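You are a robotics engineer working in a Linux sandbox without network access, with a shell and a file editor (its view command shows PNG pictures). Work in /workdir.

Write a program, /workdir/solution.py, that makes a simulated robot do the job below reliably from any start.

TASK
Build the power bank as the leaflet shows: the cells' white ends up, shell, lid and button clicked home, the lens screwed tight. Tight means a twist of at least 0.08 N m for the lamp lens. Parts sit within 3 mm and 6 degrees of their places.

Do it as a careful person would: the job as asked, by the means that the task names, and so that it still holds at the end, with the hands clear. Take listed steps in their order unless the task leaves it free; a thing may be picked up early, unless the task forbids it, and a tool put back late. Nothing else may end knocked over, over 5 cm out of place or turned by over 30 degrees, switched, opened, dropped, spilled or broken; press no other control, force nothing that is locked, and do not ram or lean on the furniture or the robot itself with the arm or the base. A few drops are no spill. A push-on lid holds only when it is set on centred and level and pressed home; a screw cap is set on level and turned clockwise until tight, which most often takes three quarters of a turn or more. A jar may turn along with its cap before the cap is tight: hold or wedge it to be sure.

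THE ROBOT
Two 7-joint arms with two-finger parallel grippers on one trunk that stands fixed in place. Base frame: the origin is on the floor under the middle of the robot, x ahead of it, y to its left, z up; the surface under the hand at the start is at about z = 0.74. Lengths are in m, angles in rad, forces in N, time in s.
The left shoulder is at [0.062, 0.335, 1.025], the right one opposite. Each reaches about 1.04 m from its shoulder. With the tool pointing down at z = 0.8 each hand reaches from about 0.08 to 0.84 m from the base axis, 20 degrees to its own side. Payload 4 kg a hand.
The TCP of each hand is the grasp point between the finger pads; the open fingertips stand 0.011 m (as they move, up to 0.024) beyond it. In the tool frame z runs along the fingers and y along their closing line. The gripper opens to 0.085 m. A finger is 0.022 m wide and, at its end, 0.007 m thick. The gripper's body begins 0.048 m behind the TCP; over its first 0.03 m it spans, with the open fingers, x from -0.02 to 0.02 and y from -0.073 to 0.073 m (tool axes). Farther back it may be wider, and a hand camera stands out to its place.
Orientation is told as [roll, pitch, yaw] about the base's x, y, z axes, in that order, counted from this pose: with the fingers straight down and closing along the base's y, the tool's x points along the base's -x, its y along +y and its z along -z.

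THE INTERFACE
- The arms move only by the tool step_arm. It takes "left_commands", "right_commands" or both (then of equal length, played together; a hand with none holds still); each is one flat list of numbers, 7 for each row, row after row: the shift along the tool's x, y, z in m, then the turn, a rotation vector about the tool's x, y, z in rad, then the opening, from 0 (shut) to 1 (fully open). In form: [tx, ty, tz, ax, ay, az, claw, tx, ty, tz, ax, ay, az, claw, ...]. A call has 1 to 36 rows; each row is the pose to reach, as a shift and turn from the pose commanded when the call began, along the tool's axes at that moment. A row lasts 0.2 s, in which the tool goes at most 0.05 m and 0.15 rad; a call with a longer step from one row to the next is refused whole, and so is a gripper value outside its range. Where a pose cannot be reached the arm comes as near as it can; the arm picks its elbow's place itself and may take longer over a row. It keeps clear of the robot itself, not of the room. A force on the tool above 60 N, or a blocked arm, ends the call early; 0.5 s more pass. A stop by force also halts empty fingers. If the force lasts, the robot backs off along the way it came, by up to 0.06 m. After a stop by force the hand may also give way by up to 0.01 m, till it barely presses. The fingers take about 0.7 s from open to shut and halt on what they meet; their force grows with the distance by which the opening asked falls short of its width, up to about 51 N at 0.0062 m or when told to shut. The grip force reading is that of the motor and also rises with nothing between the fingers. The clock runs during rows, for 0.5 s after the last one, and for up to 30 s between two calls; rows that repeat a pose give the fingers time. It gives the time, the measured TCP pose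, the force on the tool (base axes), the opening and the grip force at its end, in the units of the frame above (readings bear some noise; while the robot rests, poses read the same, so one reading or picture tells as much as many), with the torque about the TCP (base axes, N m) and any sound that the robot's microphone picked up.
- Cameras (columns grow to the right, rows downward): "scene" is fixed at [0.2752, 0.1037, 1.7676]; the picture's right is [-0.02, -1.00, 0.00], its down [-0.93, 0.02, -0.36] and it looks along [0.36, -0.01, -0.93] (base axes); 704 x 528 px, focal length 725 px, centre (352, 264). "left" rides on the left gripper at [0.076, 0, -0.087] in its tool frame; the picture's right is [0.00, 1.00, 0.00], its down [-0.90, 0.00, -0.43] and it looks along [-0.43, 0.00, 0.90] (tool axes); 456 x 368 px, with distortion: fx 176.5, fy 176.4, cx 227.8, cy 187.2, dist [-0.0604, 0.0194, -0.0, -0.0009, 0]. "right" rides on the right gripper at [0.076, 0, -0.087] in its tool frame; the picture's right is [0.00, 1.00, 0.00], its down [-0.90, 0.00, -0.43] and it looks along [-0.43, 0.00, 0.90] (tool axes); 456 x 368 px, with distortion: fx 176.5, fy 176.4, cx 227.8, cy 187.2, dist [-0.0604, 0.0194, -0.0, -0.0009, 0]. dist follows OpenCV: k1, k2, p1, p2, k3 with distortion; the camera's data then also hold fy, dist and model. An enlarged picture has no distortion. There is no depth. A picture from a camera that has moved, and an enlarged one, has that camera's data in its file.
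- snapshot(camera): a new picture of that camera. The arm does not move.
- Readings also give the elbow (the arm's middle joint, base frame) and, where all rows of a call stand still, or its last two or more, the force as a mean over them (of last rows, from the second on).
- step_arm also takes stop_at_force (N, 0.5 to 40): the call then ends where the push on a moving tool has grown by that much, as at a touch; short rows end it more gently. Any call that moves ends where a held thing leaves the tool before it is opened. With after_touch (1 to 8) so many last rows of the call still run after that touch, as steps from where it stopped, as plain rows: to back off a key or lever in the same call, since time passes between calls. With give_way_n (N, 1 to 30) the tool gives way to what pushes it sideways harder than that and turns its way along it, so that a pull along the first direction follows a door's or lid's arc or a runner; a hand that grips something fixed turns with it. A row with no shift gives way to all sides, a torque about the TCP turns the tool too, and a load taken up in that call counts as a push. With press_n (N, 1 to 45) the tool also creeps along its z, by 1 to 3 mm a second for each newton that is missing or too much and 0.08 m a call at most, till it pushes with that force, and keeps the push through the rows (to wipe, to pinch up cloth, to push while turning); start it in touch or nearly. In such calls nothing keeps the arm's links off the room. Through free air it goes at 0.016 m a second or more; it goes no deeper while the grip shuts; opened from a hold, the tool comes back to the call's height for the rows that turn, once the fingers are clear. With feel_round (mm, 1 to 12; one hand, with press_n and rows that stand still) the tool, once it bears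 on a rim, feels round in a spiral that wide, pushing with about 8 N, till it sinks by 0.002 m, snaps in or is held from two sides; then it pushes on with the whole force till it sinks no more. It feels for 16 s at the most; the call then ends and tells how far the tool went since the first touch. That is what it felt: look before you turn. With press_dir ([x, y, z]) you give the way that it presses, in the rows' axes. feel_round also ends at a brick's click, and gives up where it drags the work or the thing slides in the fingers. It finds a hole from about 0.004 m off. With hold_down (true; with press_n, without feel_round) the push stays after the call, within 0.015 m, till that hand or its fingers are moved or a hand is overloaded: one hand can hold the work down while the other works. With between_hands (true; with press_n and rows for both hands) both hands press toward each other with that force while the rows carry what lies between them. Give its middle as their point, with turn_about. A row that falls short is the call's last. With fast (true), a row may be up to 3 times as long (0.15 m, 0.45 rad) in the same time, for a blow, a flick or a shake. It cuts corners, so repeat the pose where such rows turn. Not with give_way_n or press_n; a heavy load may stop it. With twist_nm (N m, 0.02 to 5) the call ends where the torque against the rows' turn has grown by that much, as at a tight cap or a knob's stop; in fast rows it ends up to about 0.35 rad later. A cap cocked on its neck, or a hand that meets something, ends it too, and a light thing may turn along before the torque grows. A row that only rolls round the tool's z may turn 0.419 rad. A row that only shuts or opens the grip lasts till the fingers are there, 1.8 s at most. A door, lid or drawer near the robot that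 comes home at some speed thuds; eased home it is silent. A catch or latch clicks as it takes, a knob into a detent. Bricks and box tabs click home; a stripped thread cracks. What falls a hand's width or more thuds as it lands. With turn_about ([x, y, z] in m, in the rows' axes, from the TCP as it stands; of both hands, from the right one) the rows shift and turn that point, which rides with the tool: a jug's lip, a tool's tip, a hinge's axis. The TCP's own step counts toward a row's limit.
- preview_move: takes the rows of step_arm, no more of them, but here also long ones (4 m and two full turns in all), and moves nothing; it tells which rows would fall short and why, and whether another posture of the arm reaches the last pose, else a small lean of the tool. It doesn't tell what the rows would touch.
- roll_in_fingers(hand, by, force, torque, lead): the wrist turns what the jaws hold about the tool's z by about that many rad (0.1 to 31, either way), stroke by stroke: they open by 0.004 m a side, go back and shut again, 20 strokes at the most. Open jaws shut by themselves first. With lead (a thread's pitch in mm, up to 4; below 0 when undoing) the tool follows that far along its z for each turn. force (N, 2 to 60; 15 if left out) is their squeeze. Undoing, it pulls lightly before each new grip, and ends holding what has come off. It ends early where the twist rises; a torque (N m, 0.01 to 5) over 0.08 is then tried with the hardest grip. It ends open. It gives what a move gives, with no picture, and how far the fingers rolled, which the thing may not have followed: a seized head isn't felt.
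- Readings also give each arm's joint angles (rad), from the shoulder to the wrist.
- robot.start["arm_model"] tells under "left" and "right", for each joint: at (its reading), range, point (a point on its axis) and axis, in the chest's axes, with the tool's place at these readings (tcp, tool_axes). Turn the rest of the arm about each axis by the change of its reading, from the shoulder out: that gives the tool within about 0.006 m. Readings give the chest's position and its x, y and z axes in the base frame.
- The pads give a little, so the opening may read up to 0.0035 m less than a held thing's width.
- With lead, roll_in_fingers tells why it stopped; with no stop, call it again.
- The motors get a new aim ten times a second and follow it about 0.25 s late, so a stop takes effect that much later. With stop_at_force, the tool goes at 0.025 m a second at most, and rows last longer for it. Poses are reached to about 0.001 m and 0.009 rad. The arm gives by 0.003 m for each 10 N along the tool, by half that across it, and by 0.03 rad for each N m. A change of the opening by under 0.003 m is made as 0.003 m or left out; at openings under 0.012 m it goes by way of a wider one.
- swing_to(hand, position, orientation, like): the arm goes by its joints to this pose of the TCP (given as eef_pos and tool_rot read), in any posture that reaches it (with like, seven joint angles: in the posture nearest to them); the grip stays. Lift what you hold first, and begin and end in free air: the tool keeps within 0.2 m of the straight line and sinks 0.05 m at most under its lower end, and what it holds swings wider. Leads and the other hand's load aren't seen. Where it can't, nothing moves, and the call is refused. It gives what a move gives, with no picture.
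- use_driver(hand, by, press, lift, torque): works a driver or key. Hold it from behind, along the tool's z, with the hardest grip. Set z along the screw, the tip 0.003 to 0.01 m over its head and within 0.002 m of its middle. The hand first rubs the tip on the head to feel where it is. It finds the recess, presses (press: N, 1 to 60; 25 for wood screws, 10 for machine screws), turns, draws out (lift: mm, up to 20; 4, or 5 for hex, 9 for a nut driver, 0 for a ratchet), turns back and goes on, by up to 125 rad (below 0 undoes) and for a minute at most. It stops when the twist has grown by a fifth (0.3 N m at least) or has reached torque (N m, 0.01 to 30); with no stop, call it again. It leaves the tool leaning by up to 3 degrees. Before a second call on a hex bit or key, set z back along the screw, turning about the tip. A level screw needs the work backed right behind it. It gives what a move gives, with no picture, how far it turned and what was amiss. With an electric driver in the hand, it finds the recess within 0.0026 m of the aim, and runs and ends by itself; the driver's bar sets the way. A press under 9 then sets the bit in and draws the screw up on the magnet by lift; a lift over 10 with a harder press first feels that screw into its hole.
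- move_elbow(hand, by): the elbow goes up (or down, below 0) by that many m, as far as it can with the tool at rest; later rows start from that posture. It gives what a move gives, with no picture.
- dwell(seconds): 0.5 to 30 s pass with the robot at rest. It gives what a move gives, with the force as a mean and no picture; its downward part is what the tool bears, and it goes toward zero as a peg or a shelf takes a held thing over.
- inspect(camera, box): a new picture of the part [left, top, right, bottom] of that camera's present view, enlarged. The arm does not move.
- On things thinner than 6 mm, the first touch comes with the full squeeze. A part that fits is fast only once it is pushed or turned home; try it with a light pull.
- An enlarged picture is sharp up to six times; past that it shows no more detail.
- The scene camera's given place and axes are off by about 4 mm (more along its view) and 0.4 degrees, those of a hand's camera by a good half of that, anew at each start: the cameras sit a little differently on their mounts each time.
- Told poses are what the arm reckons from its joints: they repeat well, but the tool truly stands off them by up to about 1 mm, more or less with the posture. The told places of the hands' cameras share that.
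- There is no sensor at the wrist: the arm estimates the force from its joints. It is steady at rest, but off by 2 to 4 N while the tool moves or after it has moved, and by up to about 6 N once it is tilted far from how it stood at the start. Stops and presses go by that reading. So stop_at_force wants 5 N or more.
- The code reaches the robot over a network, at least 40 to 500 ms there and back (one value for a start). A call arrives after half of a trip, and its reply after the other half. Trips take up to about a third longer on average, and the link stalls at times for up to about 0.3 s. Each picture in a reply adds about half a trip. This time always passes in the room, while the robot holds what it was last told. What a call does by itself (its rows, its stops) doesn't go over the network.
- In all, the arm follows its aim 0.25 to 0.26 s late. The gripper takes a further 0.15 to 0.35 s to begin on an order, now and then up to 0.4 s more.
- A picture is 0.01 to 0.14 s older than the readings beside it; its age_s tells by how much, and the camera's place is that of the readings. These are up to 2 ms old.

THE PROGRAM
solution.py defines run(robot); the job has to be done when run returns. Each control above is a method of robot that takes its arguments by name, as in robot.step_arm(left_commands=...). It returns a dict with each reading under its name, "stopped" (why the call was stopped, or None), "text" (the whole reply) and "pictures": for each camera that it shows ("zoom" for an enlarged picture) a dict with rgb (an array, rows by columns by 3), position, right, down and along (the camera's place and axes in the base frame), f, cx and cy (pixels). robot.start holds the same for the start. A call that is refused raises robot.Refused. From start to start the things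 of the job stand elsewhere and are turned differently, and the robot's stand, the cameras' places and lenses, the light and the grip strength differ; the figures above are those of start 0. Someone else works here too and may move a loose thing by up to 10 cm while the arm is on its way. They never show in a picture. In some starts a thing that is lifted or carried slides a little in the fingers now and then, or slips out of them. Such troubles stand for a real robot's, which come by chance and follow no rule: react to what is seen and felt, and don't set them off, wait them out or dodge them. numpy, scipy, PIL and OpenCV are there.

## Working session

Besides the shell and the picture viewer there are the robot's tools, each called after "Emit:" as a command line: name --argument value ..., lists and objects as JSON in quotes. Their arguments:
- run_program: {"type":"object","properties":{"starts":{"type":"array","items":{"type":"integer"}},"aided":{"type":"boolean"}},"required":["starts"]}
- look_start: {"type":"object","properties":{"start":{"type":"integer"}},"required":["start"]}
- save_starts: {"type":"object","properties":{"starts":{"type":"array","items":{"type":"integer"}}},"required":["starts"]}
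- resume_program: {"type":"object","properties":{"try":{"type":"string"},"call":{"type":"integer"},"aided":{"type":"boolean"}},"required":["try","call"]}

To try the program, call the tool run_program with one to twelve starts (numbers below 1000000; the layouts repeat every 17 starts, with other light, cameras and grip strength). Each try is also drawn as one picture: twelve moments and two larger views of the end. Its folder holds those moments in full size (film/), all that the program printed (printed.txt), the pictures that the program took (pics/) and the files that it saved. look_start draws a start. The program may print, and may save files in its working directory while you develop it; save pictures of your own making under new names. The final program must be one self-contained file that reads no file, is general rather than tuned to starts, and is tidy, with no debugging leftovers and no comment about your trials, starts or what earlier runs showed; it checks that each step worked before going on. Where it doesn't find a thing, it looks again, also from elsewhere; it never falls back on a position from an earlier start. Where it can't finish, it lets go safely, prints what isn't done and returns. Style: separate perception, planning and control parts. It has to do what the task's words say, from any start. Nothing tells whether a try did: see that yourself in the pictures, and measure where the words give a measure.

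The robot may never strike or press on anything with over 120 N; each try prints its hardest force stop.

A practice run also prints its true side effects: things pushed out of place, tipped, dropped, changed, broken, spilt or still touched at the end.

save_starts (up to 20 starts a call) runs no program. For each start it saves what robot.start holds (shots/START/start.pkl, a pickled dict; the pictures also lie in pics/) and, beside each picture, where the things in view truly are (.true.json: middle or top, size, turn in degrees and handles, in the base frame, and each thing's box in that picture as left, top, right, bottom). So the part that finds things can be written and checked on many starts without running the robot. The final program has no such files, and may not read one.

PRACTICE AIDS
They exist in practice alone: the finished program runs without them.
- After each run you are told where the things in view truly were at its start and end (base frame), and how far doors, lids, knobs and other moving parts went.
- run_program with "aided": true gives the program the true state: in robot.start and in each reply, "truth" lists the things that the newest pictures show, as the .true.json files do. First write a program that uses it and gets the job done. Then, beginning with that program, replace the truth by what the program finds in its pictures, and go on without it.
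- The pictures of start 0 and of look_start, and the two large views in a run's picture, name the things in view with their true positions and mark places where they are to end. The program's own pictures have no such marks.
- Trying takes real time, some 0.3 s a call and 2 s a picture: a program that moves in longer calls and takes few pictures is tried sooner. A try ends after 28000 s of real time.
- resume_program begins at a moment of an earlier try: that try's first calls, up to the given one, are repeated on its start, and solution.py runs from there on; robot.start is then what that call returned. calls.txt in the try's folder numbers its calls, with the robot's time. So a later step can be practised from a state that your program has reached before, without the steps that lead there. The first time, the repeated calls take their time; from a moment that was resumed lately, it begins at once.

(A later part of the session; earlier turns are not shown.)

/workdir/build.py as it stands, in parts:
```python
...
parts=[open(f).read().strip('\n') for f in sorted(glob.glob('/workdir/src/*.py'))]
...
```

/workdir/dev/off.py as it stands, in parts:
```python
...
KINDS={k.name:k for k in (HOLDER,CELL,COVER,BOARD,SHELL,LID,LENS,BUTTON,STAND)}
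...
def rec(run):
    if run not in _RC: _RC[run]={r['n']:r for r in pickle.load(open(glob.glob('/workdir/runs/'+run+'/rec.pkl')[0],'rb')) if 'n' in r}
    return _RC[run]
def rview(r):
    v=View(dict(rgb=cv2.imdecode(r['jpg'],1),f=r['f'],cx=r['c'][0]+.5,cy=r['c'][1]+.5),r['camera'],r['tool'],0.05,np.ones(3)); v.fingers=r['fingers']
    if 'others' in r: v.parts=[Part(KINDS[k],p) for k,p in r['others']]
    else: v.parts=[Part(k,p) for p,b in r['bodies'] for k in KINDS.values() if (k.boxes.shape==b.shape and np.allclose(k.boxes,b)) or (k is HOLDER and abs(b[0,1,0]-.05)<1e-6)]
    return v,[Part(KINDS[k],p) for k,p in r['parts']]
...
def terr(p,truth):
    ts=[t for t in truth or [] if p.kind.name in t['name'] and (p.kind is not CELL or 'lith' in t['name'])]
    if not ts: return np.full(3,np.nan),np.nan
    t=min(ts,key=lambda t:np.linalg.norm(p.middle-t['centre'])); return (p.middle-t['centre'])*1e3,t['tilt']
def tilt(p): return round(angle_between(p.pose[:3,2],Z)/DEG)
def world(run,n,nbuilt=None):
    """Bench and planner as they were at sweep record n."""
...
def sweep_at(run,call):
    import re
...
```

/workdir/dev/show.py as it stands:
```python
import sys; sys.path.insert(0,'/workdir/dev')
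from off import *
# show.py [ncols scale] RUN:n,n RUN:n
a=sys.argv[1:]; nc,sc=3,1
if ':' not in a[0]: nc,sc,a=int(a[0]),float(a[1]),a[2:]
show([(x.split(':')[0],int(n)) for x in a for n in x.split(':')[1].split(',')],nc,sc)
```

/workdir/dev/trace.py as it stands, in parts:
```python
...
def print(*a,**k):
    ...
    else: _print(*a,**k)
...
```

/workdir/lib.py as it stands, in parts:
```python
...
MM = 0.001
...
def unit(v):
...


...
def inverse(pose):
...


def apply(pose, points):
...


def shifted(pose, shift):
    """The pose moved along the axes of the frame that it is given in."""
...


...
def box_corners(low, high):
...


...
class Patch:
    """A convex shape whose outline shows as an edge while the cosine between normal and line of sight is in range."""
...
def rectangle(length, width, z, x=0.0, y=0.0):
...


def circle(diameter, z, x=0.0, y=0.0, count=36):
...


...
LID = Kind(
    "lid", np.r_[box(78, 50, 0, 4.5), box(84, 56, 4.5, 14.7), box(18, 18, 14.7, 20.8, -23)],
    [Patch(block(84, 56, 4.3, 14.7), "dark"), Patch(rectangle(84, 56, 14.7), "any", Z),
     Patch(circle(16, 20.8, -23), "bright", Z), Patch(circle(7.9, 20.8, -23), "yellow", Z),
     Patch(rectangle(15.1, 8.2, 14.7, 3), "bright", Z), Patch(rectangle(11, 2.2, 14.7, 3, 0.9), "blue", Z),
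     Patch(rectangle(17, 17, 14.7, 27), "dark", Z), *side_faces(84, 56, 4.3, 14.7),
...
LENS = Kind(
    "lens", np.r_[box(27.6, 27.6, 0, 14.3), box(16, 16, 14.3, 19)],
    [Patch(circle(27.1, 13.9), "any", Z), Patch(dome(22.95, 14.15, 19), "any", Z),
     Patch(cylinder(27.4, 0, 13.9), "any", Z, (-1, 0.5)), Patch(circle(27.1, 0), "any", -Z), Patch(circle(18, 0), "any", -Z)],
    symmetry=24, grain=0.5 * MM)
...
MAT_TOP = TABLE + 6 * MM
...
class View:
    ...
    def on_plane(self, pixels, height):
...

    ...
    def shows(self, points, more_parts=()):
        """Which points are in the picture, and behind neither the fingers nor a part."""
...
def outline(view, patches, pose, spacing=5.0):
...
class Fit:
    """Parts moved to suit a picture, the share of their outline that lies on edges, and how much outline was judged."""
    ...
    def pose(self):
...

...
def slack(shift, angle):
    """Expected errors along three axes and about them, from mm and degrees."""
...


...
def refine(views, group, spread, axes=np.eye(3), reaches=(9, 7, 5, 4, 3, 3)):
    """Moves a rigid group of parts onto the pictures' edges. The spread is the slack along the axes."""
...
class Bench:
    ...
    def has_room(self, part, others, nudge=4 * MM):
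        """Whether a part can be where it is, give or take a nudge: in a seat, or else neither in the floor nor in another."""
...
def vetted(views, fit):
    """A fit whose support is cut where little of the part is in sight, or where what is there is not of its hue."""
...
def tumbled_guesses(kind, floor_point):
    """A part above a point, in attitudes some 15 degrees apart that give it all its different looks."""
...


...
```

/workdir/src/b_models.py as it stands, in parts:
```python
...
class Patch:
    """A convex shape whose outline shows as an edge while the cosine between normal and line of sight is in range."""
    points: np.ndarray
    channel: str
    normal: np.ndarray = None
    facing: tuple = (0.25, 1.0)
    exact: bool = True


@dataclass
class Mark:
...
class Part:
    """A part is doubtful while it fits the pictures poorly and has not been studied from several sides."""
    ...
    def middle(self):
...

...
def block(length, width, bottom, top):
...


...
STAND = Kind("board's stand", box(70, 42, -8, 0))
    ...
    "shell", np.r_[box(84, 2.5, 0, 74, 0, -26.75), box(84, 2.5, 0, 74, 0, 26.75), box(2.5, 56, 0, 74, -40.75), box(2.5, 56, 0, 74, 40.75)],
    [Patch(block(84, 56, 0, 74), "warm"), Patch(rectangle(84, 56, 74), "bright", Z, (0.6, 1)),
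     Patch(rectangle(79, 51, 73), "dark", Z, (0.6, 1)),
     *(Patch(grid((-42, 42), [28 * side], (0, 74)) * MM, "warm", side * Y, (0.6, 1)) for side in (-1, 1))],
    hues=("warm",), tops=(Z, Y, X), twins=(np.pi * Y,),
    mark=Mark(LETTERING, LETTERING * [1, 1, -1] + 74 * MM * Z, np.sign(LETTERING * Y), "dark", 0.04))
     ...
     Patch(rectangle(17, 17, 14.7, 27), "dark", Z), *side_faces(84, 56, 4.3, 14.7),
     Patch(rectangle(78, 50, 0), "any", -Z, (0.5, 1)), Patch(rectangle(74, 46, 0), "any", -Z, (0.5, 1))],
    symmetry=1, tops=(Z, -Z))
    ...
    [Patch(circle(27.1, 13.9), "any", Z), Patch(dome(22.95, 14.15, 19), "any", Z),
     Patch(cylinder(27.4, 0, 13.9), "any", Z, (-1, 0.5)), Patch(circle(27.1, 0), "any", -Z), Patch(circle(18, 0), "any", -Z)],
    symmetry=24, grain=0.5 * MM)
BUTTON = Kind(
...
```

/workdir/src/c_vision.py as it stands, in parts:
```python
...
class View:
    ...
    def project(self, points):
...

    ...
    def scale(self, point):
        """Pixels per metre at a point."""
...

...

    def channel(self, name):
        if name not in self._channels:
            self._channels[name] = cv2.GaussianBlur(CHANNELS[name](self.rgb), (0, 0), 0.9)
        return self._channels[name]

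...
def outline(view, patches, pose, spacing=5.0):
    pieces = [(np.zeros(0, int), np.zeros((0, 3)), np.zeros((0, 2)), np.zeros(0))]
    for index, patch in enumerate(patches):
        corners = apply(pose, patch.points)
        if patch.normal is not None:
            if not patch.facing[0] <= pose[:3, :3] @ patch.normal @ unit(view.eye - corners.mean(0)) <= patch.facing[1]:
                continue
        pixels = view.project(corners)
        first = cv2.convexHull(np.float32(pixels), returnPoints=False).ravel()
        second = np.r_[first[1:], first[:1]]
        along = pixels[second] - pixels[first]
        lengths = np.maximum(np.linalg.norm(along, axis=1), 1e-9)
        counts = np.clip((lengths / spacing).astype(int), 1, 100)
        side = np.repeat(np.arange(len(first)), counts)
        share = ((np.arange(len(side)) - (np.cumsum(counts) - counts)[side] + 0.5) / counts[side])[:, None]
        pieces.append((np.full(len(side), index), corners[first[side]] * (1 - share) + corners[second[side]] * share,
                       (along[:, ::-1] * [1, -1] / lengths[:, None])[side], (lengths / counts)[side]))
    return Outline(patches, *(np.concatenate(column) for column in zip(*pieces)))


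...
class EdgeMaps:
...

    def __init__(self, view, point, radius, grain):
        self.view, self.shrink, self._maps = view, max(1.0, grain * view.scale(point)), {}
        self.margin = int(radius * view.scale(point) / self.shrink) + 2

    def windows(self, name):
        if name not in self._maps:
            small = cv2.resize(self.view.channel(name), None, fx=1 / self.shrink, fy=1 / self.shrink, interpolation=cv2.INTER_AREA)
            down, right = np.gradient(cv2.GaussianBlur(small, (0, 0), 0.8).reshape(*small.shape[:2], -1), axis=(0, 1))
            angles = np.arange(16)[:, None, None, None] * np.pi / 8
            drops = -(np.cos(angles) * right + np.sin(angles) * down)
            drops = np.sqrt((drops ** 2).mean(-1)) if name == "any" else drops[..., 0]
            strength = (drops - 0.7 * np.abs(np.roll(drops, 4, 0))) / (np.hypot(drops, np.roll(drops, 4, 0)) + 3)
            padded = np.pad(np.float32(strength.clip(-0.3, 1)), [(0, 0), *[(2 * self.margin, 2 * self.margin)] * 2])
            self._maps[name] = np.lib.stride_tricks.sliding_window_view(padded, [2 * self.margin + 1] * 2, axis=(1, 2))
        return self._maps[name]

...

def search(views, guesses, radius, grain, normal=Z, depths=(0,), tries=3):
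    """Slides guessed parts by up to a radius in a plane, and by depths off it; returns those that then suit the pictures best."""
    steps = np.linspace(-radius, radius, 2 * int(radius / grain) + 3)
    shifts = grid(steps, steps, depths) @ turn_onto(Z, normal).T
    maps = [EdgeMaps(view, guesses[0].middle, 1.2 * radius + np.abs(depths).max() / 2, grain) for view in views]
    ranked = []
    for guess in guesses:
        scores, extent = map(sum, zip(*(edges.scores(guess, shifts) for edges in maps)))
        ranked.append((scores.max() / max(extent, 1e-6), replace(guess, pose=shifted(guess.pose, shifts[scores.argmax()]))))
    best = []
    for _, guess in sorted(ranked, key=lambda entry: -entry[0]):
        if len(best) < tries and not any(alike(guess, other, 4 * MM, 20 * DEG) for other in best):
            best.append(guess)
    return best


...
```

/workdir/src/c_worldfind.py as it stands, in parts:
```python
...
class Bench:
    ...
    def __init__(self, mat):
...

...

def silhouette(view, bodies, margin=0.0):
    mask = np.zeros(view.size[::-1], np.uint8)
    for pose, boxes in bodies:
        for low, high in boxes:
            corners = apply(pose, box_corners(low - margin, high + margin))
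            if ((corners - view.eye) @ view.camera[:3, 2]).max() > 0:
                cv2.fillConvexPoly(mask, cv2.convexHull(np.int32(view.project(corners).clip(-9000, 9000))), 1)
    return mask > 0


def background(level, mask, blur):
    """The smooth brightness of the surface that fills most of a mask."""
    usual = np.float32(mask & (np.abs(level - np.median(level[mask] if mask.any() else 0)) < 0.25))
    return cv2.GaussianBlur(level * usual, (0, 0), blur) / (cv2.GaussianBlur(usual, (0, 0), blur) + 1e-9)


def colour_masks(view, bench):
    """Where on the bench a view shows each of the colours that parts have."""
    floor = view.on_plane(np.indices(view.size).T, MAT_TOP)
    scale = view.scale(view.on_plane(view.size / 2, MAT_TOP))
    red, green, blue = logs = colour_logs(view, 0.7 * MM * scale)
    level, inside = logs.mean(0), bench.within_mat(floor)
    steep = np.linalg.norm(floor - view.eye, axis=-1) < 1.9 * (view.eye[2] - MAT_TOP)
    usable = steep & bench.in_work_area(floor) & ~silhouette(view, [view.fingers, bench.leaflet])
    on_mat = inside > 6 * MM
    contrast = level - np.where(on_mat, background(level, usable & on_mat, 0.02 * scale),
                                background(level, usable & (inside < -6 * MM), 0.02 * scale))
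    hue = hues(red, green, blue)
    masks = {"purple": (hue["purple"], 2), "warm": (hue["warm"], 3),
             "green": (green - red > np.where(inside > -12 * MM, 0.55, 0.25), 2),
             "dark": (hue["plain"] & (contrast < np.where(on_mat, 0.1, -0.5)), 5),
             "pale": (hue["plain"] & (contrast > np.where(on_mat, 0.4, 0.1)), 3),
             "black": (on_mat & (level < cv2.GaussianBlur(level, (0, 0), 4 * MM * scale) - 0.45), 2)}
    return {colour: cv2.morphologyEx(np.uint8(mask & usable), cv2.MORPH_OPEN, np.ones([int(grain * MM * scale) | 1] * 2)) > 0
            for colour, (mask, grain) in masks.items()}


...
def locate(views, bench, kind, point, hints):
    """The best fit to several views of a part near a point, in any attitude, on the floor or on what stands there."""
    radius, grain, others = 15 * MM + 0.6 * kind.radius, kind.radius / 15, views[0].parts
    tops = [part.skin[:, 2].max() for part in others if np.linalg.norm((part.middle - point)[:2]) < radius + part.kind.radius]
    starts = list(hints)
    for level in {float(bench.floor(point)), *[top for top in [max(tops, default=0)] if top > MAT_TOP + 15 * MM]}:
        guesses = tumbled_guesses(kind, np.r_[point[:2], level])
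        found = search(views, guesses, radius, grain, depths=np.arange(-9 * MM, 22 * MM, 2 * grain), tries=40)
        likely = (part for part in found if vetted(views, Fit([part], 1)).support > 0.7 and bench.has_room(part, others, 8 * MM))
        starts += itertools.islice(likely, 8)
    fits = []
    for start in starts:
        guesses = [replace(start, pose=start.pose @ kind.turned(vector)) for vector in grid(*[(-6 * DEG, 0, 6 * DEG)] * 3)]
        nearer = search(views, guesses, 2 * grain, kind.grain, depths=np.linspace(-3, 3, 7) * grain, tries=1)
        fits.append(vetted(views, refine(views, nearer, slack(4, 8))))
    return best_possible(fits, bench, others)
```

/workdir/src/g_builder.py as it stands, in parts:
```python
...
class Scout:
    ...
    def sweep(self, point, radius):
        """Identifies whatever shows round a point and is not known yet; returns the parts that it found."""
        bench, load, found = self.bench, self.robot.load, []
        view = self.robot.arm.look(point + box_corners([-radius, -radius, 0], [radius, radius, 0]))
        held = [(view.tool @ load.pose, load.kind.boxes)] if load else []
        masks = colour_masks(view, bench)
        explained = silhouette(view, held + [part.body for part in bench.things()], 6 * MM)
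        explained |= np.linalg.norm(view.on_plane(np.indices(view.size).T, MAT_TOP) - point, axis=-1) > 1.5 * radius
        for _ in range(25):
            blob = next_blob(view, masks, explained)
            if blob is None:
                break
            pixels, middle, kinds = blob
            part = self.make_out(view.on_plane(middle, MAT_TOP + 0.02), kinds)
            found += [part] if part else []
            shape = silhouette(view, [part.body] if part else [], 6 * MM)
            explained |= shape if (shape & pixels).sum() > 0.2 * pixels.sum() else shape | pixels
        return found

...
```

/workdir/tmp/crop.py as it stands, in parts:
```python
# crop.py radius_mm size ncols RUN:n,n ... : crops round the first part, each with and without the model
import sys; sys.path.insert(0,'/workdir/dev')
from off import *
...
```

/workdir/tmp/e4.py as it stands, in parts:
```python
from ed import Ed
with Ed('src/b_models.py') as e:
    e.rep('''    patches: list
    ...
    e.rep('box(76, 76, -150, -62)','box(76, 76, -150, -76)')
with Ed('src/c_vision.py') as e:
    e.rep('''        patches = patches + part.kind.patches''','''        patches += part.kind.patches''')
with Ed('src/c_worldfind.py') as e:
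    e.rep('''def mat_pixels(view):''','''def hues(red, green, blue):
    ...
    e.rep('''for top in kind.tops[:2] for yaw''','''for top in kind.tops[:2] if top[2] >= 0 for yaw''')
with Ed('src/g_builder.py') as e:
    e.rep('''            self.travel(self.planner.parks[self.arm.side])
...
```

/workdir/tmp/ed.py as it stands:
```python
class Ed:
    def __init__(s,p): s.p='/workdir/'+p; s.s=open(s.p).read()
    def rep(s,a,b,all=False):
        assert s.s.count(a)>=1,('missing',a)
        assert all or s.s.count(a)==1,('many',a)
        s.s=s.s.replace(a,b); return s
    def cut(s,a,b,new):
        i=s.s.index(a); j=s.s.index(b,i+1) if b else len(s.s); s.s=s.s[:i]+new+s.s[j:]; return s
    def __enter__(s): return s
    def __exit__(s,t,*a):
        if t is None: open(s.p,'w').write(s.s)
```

View /workdir/tmp/b.png

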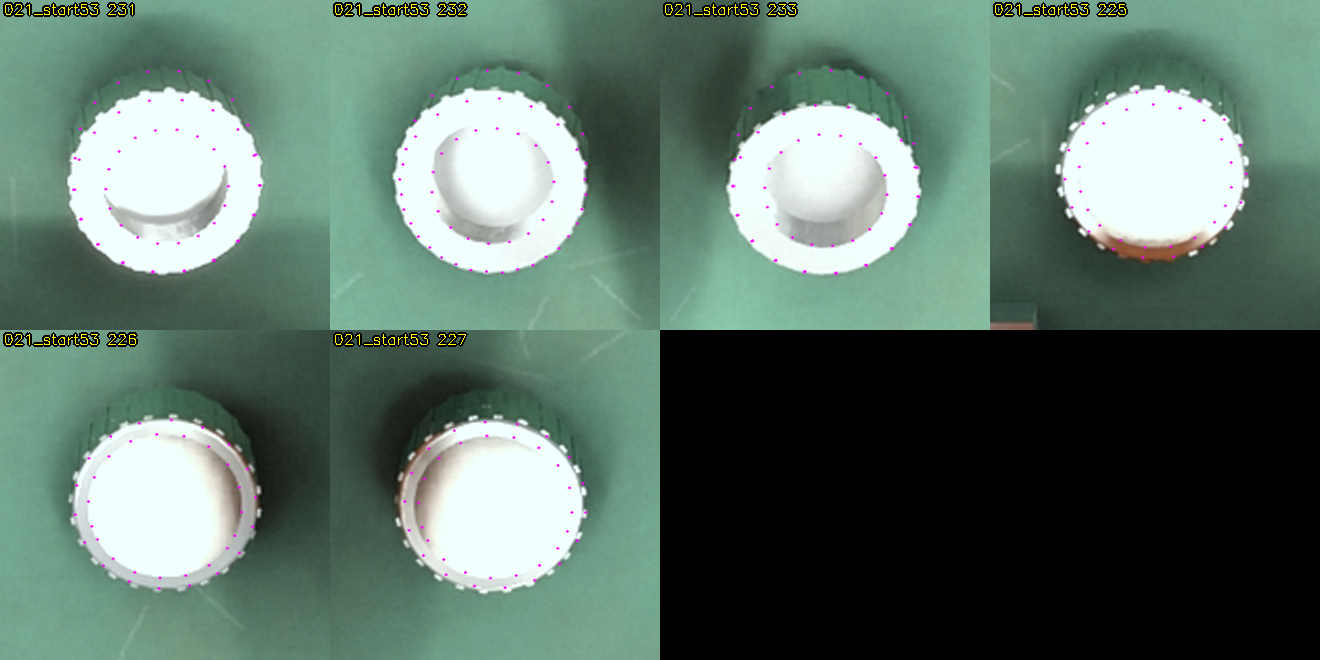

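View /workdir/tmp/a.png

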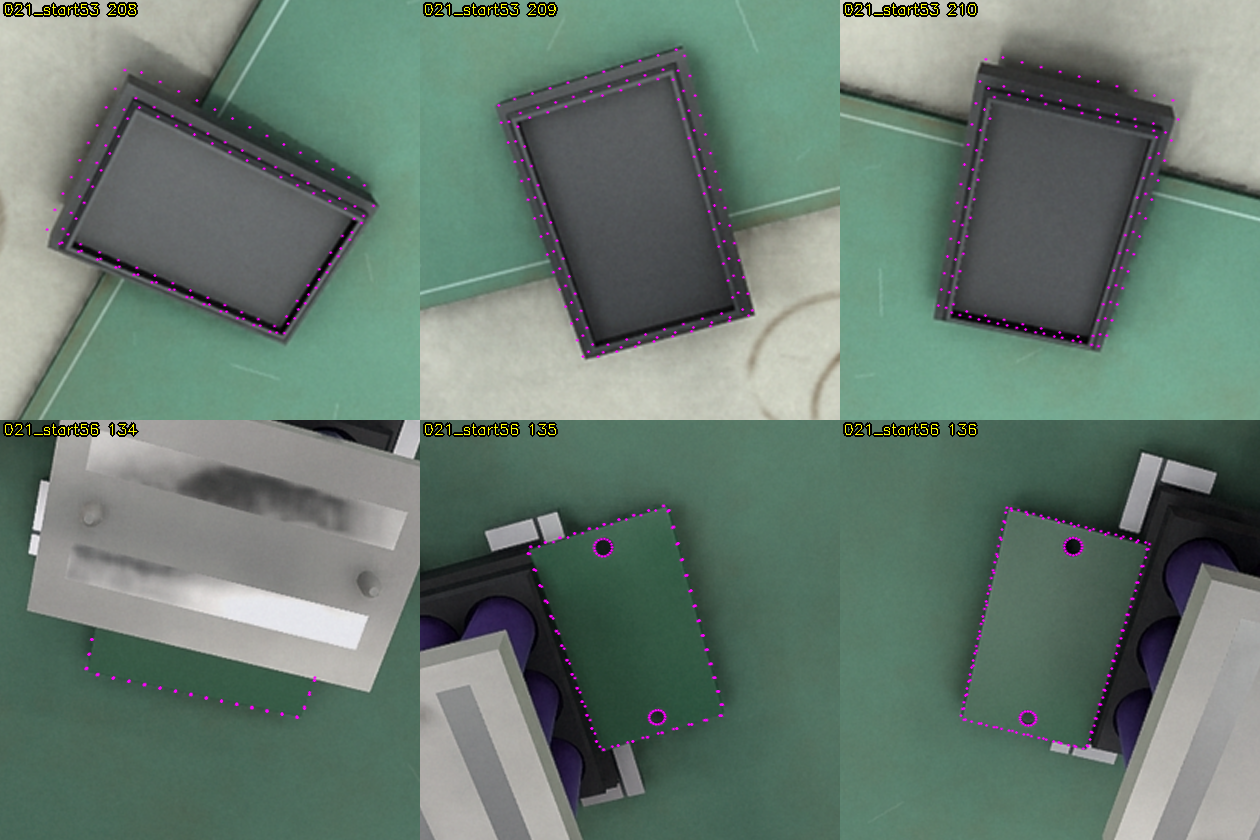

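```bash
cd /workdir; cat > tmp/t1.py <<'EOF'
import sys; sys.path.insert(0,'/workdir/dev')
from off import *
run='021_start53'
def views(ns): 
    vs=[rview(rec(run)[n]) for n in ns]; return [v for v,_ in vs],vs[0][1][0],rec(run)[ns[0]]['truth']
vs,p,tr=views((231,232,233)); base=list(LENS.patches)
for od in (27.1,27.6,28):
  for bore in (16,16.5,17,17.5,18):
    LENS.patches=base[:3]+[Patch(circle(od,0),'any',-Z),Patch(circle(bore,0),'any',-Z)]
    f=refine(vs,[p],slack(2,4)); print(od,bore,'%.2f'%f.support,terr(f.parts[0],tr)[0],tilt(f.parts[0]),end=' | ')
  print()
for v in vs: print([ (pt.facing,len(outline(v,[pt],p.pose).points)) for pt in LENS.patches])
vs,p,tr=views((208,209,210)); base=list(LID.patches); print([t for t in tr if 'lid' in t['name']], np.degrees(np.arctan2(p.pose[1,0],p.pose[0,0])))
t=[t for t in tr if 'lid' in t['name']][0]
LID.patches=base[:1]+[Patch(rectangle(84,56,4.3),'any',-Z)]
f=refine(vs,[replace(p,pose=shifted(p.pose,t['centre']-p.middle))],slack(3,4),reaches=(12,9,7,5,4,3,3)); print(f.support,terr(f.parts[0],tr),tilt(f.parts[0])); p=f.parts[0]
for z in (0,1):
  for ch in ('bright','dark'):
    out=[]
    for inset in np.arange(2,6.1,.5):
        LID.patches=[Patch(rectangle(84-2*inset,56-2*inset,z),ch,-Z)]
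        out.append('%.1f:%.2f'%(inset,refine(vs,[p],slack(.01,.01),reaches=()).support))
    print(z,ch,*out)
EOF
python3 tmp/t1.py
```

```text
27.1 16 0.51 [-0.87 -0.05  1.33] 176 | 27.1 16.5 0.52 [-0.87 -0.04  1.35] 177 | 27.1 17 0.56 [-0.84 -0.04  1.43] 176 | 27.1 17.5 0.59 [-0.87 -0.05  1.41] 176 | 27.1 18 0.59 [-0.93 -0.02  1.32] 177 | 
27.6 16 0.57 [-0.87 -0.13  1.  ] 175 | 27.6 16.5 0.57 [-0.86 -0.12  1.04] 175 | 27.6 17 0.59 [-0.85 -0.12  1.07] 175 | 27.6 17.5 0.62 [-0.87 -0.14  1.06] 175 | 27.6 18 0.64 [-0.91 -0.12  1.04] 176 | 
28 16 0.62 [-0.85 -0.19  0.81] 174 | 28 16.5 0.61 [-0.84 -0.18  0.9 ] 174 | 28 17 0.63 [-0.84 -0.18  0.91] 174 | 28 17.5 0.66 [-0.87 -0.19  0.88] 174 | 28 18 0.68 [-0.89 -0.19  0.87] 175 | 
[((0.25, 1.0), 0), ((0.25, 1.0), 0), ((-1, 0.5), 40), ((0.25, 1.0), 36), ((0.25, 1.0), 36)]
[((0.25, 1.0), 0), ((0.25, 1.0), 0), ((-1, 0.5), 40), ((0.25, 1.0), 36), ((0.25, 1.0), 36)]
[((0.25, 1.0), 0), ((0.25, 1.0), 0), ((-1, 0.5), 42), ((0.25, 1.0), 36), ((0.25, 1.0), 36)]
[{'name': 'power bank lid', 'centre': [0.612, -0.38, 0.755], 'size': [0.084, 0.056, 0.021], 'yaw': 92.0, 'tilt': 174, 'foot_top_z': [0.74, 0.77]}] 91.45377644553542
0.6380849555120902 (array([-1.19,  0.6 , -3.46]), 174) 171
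0 bright 2.0:0.02 2.5:0.08 3.0:0.21 3.5:0.42 4.0:0.57 4.5:0.66 5.0:0.52 5.5:0.44 6.0:0.42
0 dark 2.0:0.52 2.5:0.63 3.0:0.60 3.5:0.40 4.0:0.26 4.5:0.30 5.0:0.40 5.5:0.50 6.0:0.47
1 bright 2.0:0.02 2.5:0.09 3.0:0.22 3.5:0.41 4.0:0.63 4.5:0.69 5.0:0.60 5.5:0.47 6.0:0.38
1 dark 2.0:0.57 2.5:0.67 3.0:0.58 3.5:0.34 4.0:0.24 4.5:0.30 5.0:0.34 5.5:0.41 6.0:0.40
```

```bash
cd /workdir/tmp && cat > e1.py <<'EOF'
from ed import Ed
with Ed('src/b_models.py') as e:
    e.rep('''    """A convex shape whose outline shows as an edge while the cosine between normal and line of sight is in range."""
''','''    """A convex shape whose outline shows as an edge while the cosine between normal and line of sight is in range.

    One that stands out only by being lit has to face up. One that is not exact only serves to find the part.
    """
''')
    e.rep('''    exact: bool = True

''','''    exact: bool = True
    by_light: bool = False

''')
    e.rep('''    [Patch(block(84, 56, 0, 74), "warm"), Patch(rectangle(84, 56, 74), "bright", Z, (0.6, 1)),
     Patch(rectangle(79, 51, 73), "dark", Z, (0.6, 1)),
''','''    [Patch(block(84, 56, 0, 74), "warm"),
     *(Patch(rectangle(84, 56, 37 + 37 * end), "bright", end * Z, (0.6, 1), by_light=True) for end in (-1, 1)),
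     *(Patch(rectangle(79, 51, 37 + 36 * end), "dark", end * Z, (0.6, 1), by_light=True) for end in (-1, 1)),
''')
    e.rep('Patch(rectangle(78, 50, 0), "any", -Z, (0.5, 1)), Patch(rectangle(74, 46, 0), "any", -Z, (0.5, 1))]','Patch(rectangle(78.6, 50.6, 0.5), "any", -Z, (0.5, 1)), Patch(rectangle(75, 47, 0.5), "any", -Z, (0.5, 1))]')
    e.rep('''"any", Z, (-1, 0.5)), Patch(circle(27.1, 0), "any", -Z), Patch(circle(18, 0), "any", -Z)],
    symmetry=24,''','''"any", Z, (-0.5, 0.5)), Patch(circle(28, 0), "any", -Z), Patch(circle(18, 0), "any", -Z)],
    symmetry=24,''')
with Ed('src/c_vision.py') as e:
    e.rep('''            if not patch.facing[0] <= pose[:3, :3] @ patch.normal @ unit(view.eye - corners.mean(0)) <= patch.facing[1]:
                continue
''','''            normal = pose[:3, :3] @ patch.normal
            facing = normal @ unit(view.eye - corners.mean(0))
            if not patch.facing[0] <= facing <= patch.facing[1] or patch.by_light and normal[2] < 0.7:
                continue
''')
    e.rep('''    def channel(self, name):''','''    def silhouette(self, bodies, margin=0.0):
        mask = np.zeros(self.size[::-1], np.uint8)
        for pose, boxes in bodies:
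            for low, high in boxes:
                corners = apply(pose, box_corners(low - margin, high + margin))
                if ((corners - self.eye) @ self.camera[:3, 2]).max() > 0:
                    cv2.fillConvexPoly(mask, cv2.convexHull(np.int32(self.project(corners).clip(-9000, 9000))), 1)
        return mask > 0

    def channel(self, name):''')
    e.rep('''    def __init__(self, view, point, radius, grain):
        self.view, self.shrink, self._maps = view, max(1.0, grain * view.scale(point)), {}
''','''    def __init__(self, view, point, radius, grain, blanked):
        self.view, self.shrink, self._maps = view, max(1.0, grain * view.scale(point)), {}
        self.open = np.float32(~view.silhouette([part.body for part in blanked], -1.5 * MM))
''')
    e.rep('''            padded = np.pad(np.float32(strength.clip(-0.3, 1)),''','''            strength = strength.clip(-0.3, 1) * cv2.resize(self.open, small.shape[1::-1], interpolation=cv2.INTER_AREA)
            padded = np.pad(np.float32(strength),''')
    e.rep('depths=(0,), tries=3):','depths=(0,), tries=3, blanked=()):')
    e.rep('np.abs(depths).max() / 2, grain) for','np.abs(depths).max() / 2, grain, blanked) for')
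with Ed('src/c_worldfind.py') as e:
    e.cut('def silhouette(view','def background','')
    e.rep('~silhouette(view, [view.fingers, bench.leaflet])','~view.silhouette([view.fingers, bench.leaflet])')
    e.rep('''        found = search(views, guesses, radius, grain, depths=np.arange(-9 * MM, 22 * MM, 2 * grain), tries=40)
''','''        blanked = [part for part in others if part.middle[2] > level and not part.doubtful and part.kind is not STAND]
        found = search(views, guesses, radius, grain, Z, np.arange(-9 * MM, 22 * MM, 2 * grain), 40, blanked)
''')
with Ed('src/g_builder.py') as e:
    e.rep('explained = silhouette(view, held','explained = view.silhouette(held')
    e.rep('shape = silhouette(view, [part.body]','shape = view.silhouette([part.body]')
EOF
python3 e1.py; cd ..; python3 build.py; cat > dev/t_loc.py <<'EOF'
# replays recorded studies: t_loc.py RUN[:kind[:from-to]] ...
import sys; sys.path.insert(0,'/workdir/dev')
from off import *
import collections
for a in sys.argv[1:]:
    run,kind,rng=(a.split(':')+['',''])[:3]; G=collections.defaultdict(list); lo,hi=map(int,rng.split('-')) if rng else (0,9999)
    for n,r in rec(run).items():
        if r['tag']=='locate' and kind in r['kind'] and lo<=n<=hi: G[r['call0']].append(r)
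    for rs in G.values():
        r=rs[0]; K=KINDS[r['kind']]; vs=[rview(x)[0] for x in rs]; t0=time.time(); b,_=world(run,sweep_at(run,r['call0']))
        f=locate(vs,b,K,r['point'],[Part(K,h) for h in r['hints']])
        ts=[t['centre'] for x in rs for t in x['truth'] if K.name in t['name']]
        d=min([np.linalg.norm((np.array(t)-r['point'])[:2]) for t in ts],default=9)
        print(run,r['n'],K.name,'true at %.0f'%(d*1e3),*(['s%.2f e%.0f ev%.0f'%(f.support,f.extent,f.evidence),tilt(f.parts[0]),*[np.round(x) for x in terr(f.parts[0],rs[-1]['truth'])]] if f.parts else []),'%.0fs'%(time.time()-t0),flush=True)
EOF
(timeout 560 python3 dev/t_loc.py 021_start56:board > tmp/o1 2>&1 & timeout 560 python3 dev/t_loc.py 021_start53:lid 021_start53:lens:220-246 020_start51:lid > tmp/o2 2>&1; wait); cat tmp/o1 tmp/o2
```

```text
1967 lines
021_start56 93 board true at 128 22s
021_start56 96 board true at 45 s0.65 e37 ev9 82 [-73. -29.  30.] 174 49s
021_start56 103 board true at 45 s0.52 e62 ev8 126 [-73. -20.  25.] 174 50s
021_start56 109 board true at 45 s0.54 e48 ev7 118 [-79. -22.  11.] 174 45s
021_start56 115 board true at 45 s0.53 e30 ev4 116 [-74. -20.  39.] 174 53s
021_start56 118 board true at 74 s0.42 e79 ev2 121 [-79.   4.  10.] 174 53s
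021_start56 121 board true at 76 s0.53 e50 ev6 103 [-87. -14.  15.] 174 48s
021_start56 124 board true at 317 s0.57 e58 ev10 109 [115. 270.  28.] 174 22s
021_start56 129 board true at 293 s0.45 e35 ev2 87 [106. 257.  45.] 174 23s
021_start56 134 board true at 3 s0.92 e80 ev41 176 [1. 1. 1.] 174 51s
021_start56 159 board true at 3 s0.93 e80 ev42 176 [1. 1. 1.] 174 48s
021_start56 178 board true at 3 s0.95 e81 ev44 175 [1. 1. 1.] 174 48s
021_start53 169 lid true at 4 22s
021_start53 172 lid true at 204 s0.44 e82 ev3 94 [-198.  -32.   20.] 174 22s
021_start53 175 lid true at 113 s0.28 e87 ev-11 111 [-19.  57.  51.] 174 47s
021_start53 178 lid true at 69 43s
021_start53 181 lid true at 4 s0.66 e192 ev51 173 [-1.  0. -3.] 174 22s
021_start53 208 lid true at 3 s0.73 e191 ev63 173 [-0.  1. -1.] 174 21s
021_start53 216 lid true at 1 s0.80 e261 ev103 1 [-1.  0.  0.] 0 25s
021_start53 225 lens true at 2 s0.65 e94 ev23 1 [-1.  0.  0.] 0 12s
021_start53 231 lens true at 2 s0.68 e89 ev25 174 [-1. -0.  1.] 174 11s
021_start53 234 lens true at 99 s0.43 e101 ev3 103 [-66. -85.  15.] 174 6s
021_start53 237 lens true at 74 s0.22 e77 ev-14 68 [ 77.  24. 104.] 174 9s
021_start53 240 lens true at 53 8s
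021_start53 243 lens true at 1 s0.67 e90 ev24 174 [-1. -0.  1.] 174 13s
021_start53 246 lens true at 376 s0.36 e31 ev-1 63 [212. 315.  30.] 174 2s
020_start51 120 lid true at 216 19s
020_start51 123 lid true at 351 41s
```

```bash
cd /workdir; python3 dev/show.py 3 1 021_start53:169,170,171; cat > tmp/t1.py <<'EOF'
import sys; sys.path.insert(0,'/workdir/dev')
from off import *
run='021_start53'; rs=[rec(run)[n] for n in (169,170,171)]; vs=[rview(r)[0] for r in rs]; r=rs[0]; b,_=world(run,sweep_at(run,r['call0']))
print([(p.kind.name,p.middle) for p in vs[0].parts]); print([t for t in r['truth'] if 'lid' in t['name']])
k=LID; grain=k.radius/15
found=search(vs,tumbled_guesses(k,np.r_[r['point'][:2],MAT_TOP]),15*MM+.6*k.radius,grain,Z,np.arange(-9*MM,22*MM,2*grain),12,[p for p in vs[0].parts if p.kind is not STAND])
for p in found: print(terr(p,r['truth'])[0].round(),tilt(p),vetted(vs,Fit([p],1)).support,b.has_room(p,vs[0].parts,8*MM),[round(v.shows(p.skin).mean(),2) for v in vs])
EOF
python3 tmp/t1.py
```

```text
[('lens', array([ 0.53, -0.08,  0.76])), ('holder', array([ 0.59, -0.07,  0.76])), ('cell', array([ 0.61, -0.07,  0.78])), ('cell', array([ 0.58, -0.07,  0.78])), ('cell', array([ 0.61, -0.09,  0.78])), ('cell', array([ 0.61, -0.05,  0.78])), ('cell', array([ 0.58, -0.09,  0.78])), ('cell', array([ 0.58, -0.05,  0.78])), ('cover', array([ 0.59, -0.07,  0.82])), ('board', array([ 0.59, -0.07,  0.83])), ('shell', array([ 0.59, -0.07,  0.79])), ("board's stand", array([ 0.68, -0.23,  0.75]))]
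[{'name': 'power bank lid', 'centre': [0.66, -0.162, 0.755], 'size': [0.084, 0.056, 0.021], 'yaw': 128.0, 'tilt': 174, 'foot_top_z': [0.74, 0.77]}]
[-1. -0. -8.] 180 1 False [0.98, 0.98, 0.97]
[-1. -0. -8.] 180 1 True [0.98, 0.98, 0.96]
[-1.  3. -2.] 165 1 True [1.0, 1.0, 1.0]
[-1.  3. -2.] 165 1 True [1.0, 1.0, 1.0]
[-1. -0. -2.] 165 1 True [0.99, 0.99, 0.99]
[-1.  3.  5.] 165 1 True [1.0, 1.0, 1.0]
[-1. -0. -2.] 165 1 True [0.99, 0.99, 0.99]
[ 2. -4. -2.] 165 1 True [0.97, 0.97, 0.96]
[ 2. -4. -3.] 165 1 False [0.93, 0.92, 0.91]
[-1. -0. -2.] 165 1 False [0.95, 0.95, 0.94]
[-1. -0. -2.] 165 1 False [0.95, 0.95, 0.94]
[-4.  3.  7.] 150 1 True [1.0, 1.0, 1.0]
```

View /workdir/tmp/a.png

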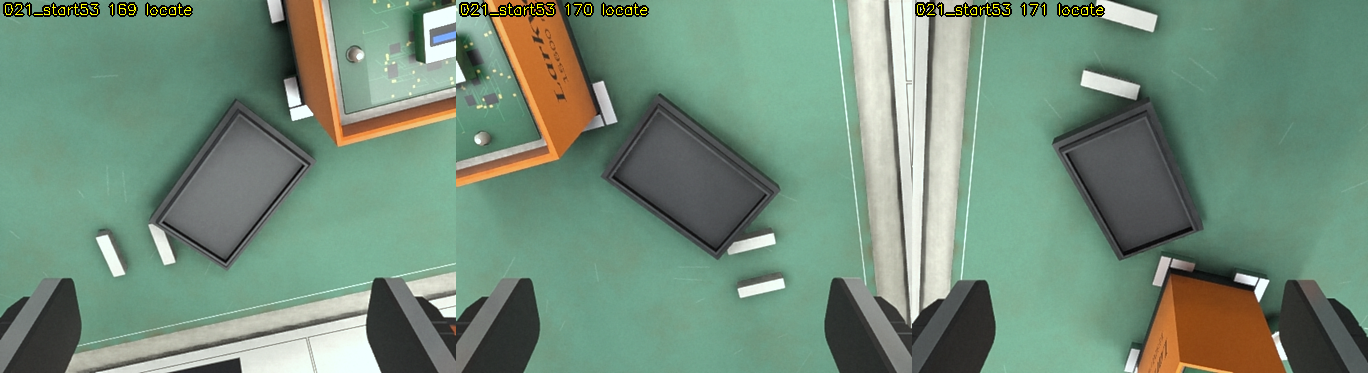

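```bash
cd /workdir; cat > tmp/t1.py <<'EOF'
import sys; sys.path.insert(0,'/workdir/dev')
from off import *
run='021_start53'; vs=[rview(rec(run)[n])[0] for n in (169,170,171)]
S=[p for p in vs[0].parts if p.kind is STAND][0]
for v in vs:
    m=np.uint8(v.rgb.min(-1)>185); n,l,st,c=cv2.connectedComponentsWithStats(m)
    for i in range(1,n):
        if 200<st[i,4]<1500:
            P=apply(inverse(S.pose),v.on_plane(np.argwhere(l==i)[:,::-1],S.pose[2,3]))*1e3
            if abs(P.mean(0)).max()<30: print(P.min(0).round(1),P.max(0).round(1))
EOF
python3 tmp/t1.py
```

```text
[-20.2 -13.   -0. ] [-12.6  16.2   0. ]
[ 13.6 -13.3  -0. ] [21.4 16.3  0.1]
[-20.8 -13.1  -0. ] [-13.1  16.1   0. ]
[ 13.1 -13.5  -0. ] [20.9 16.1  0.1]
[ 12.8 -12.7  -0. ] [20.5 16.8  0.1]
[-21.1 -12.8  -0. ] [-13.5  16.7   0. ]
```

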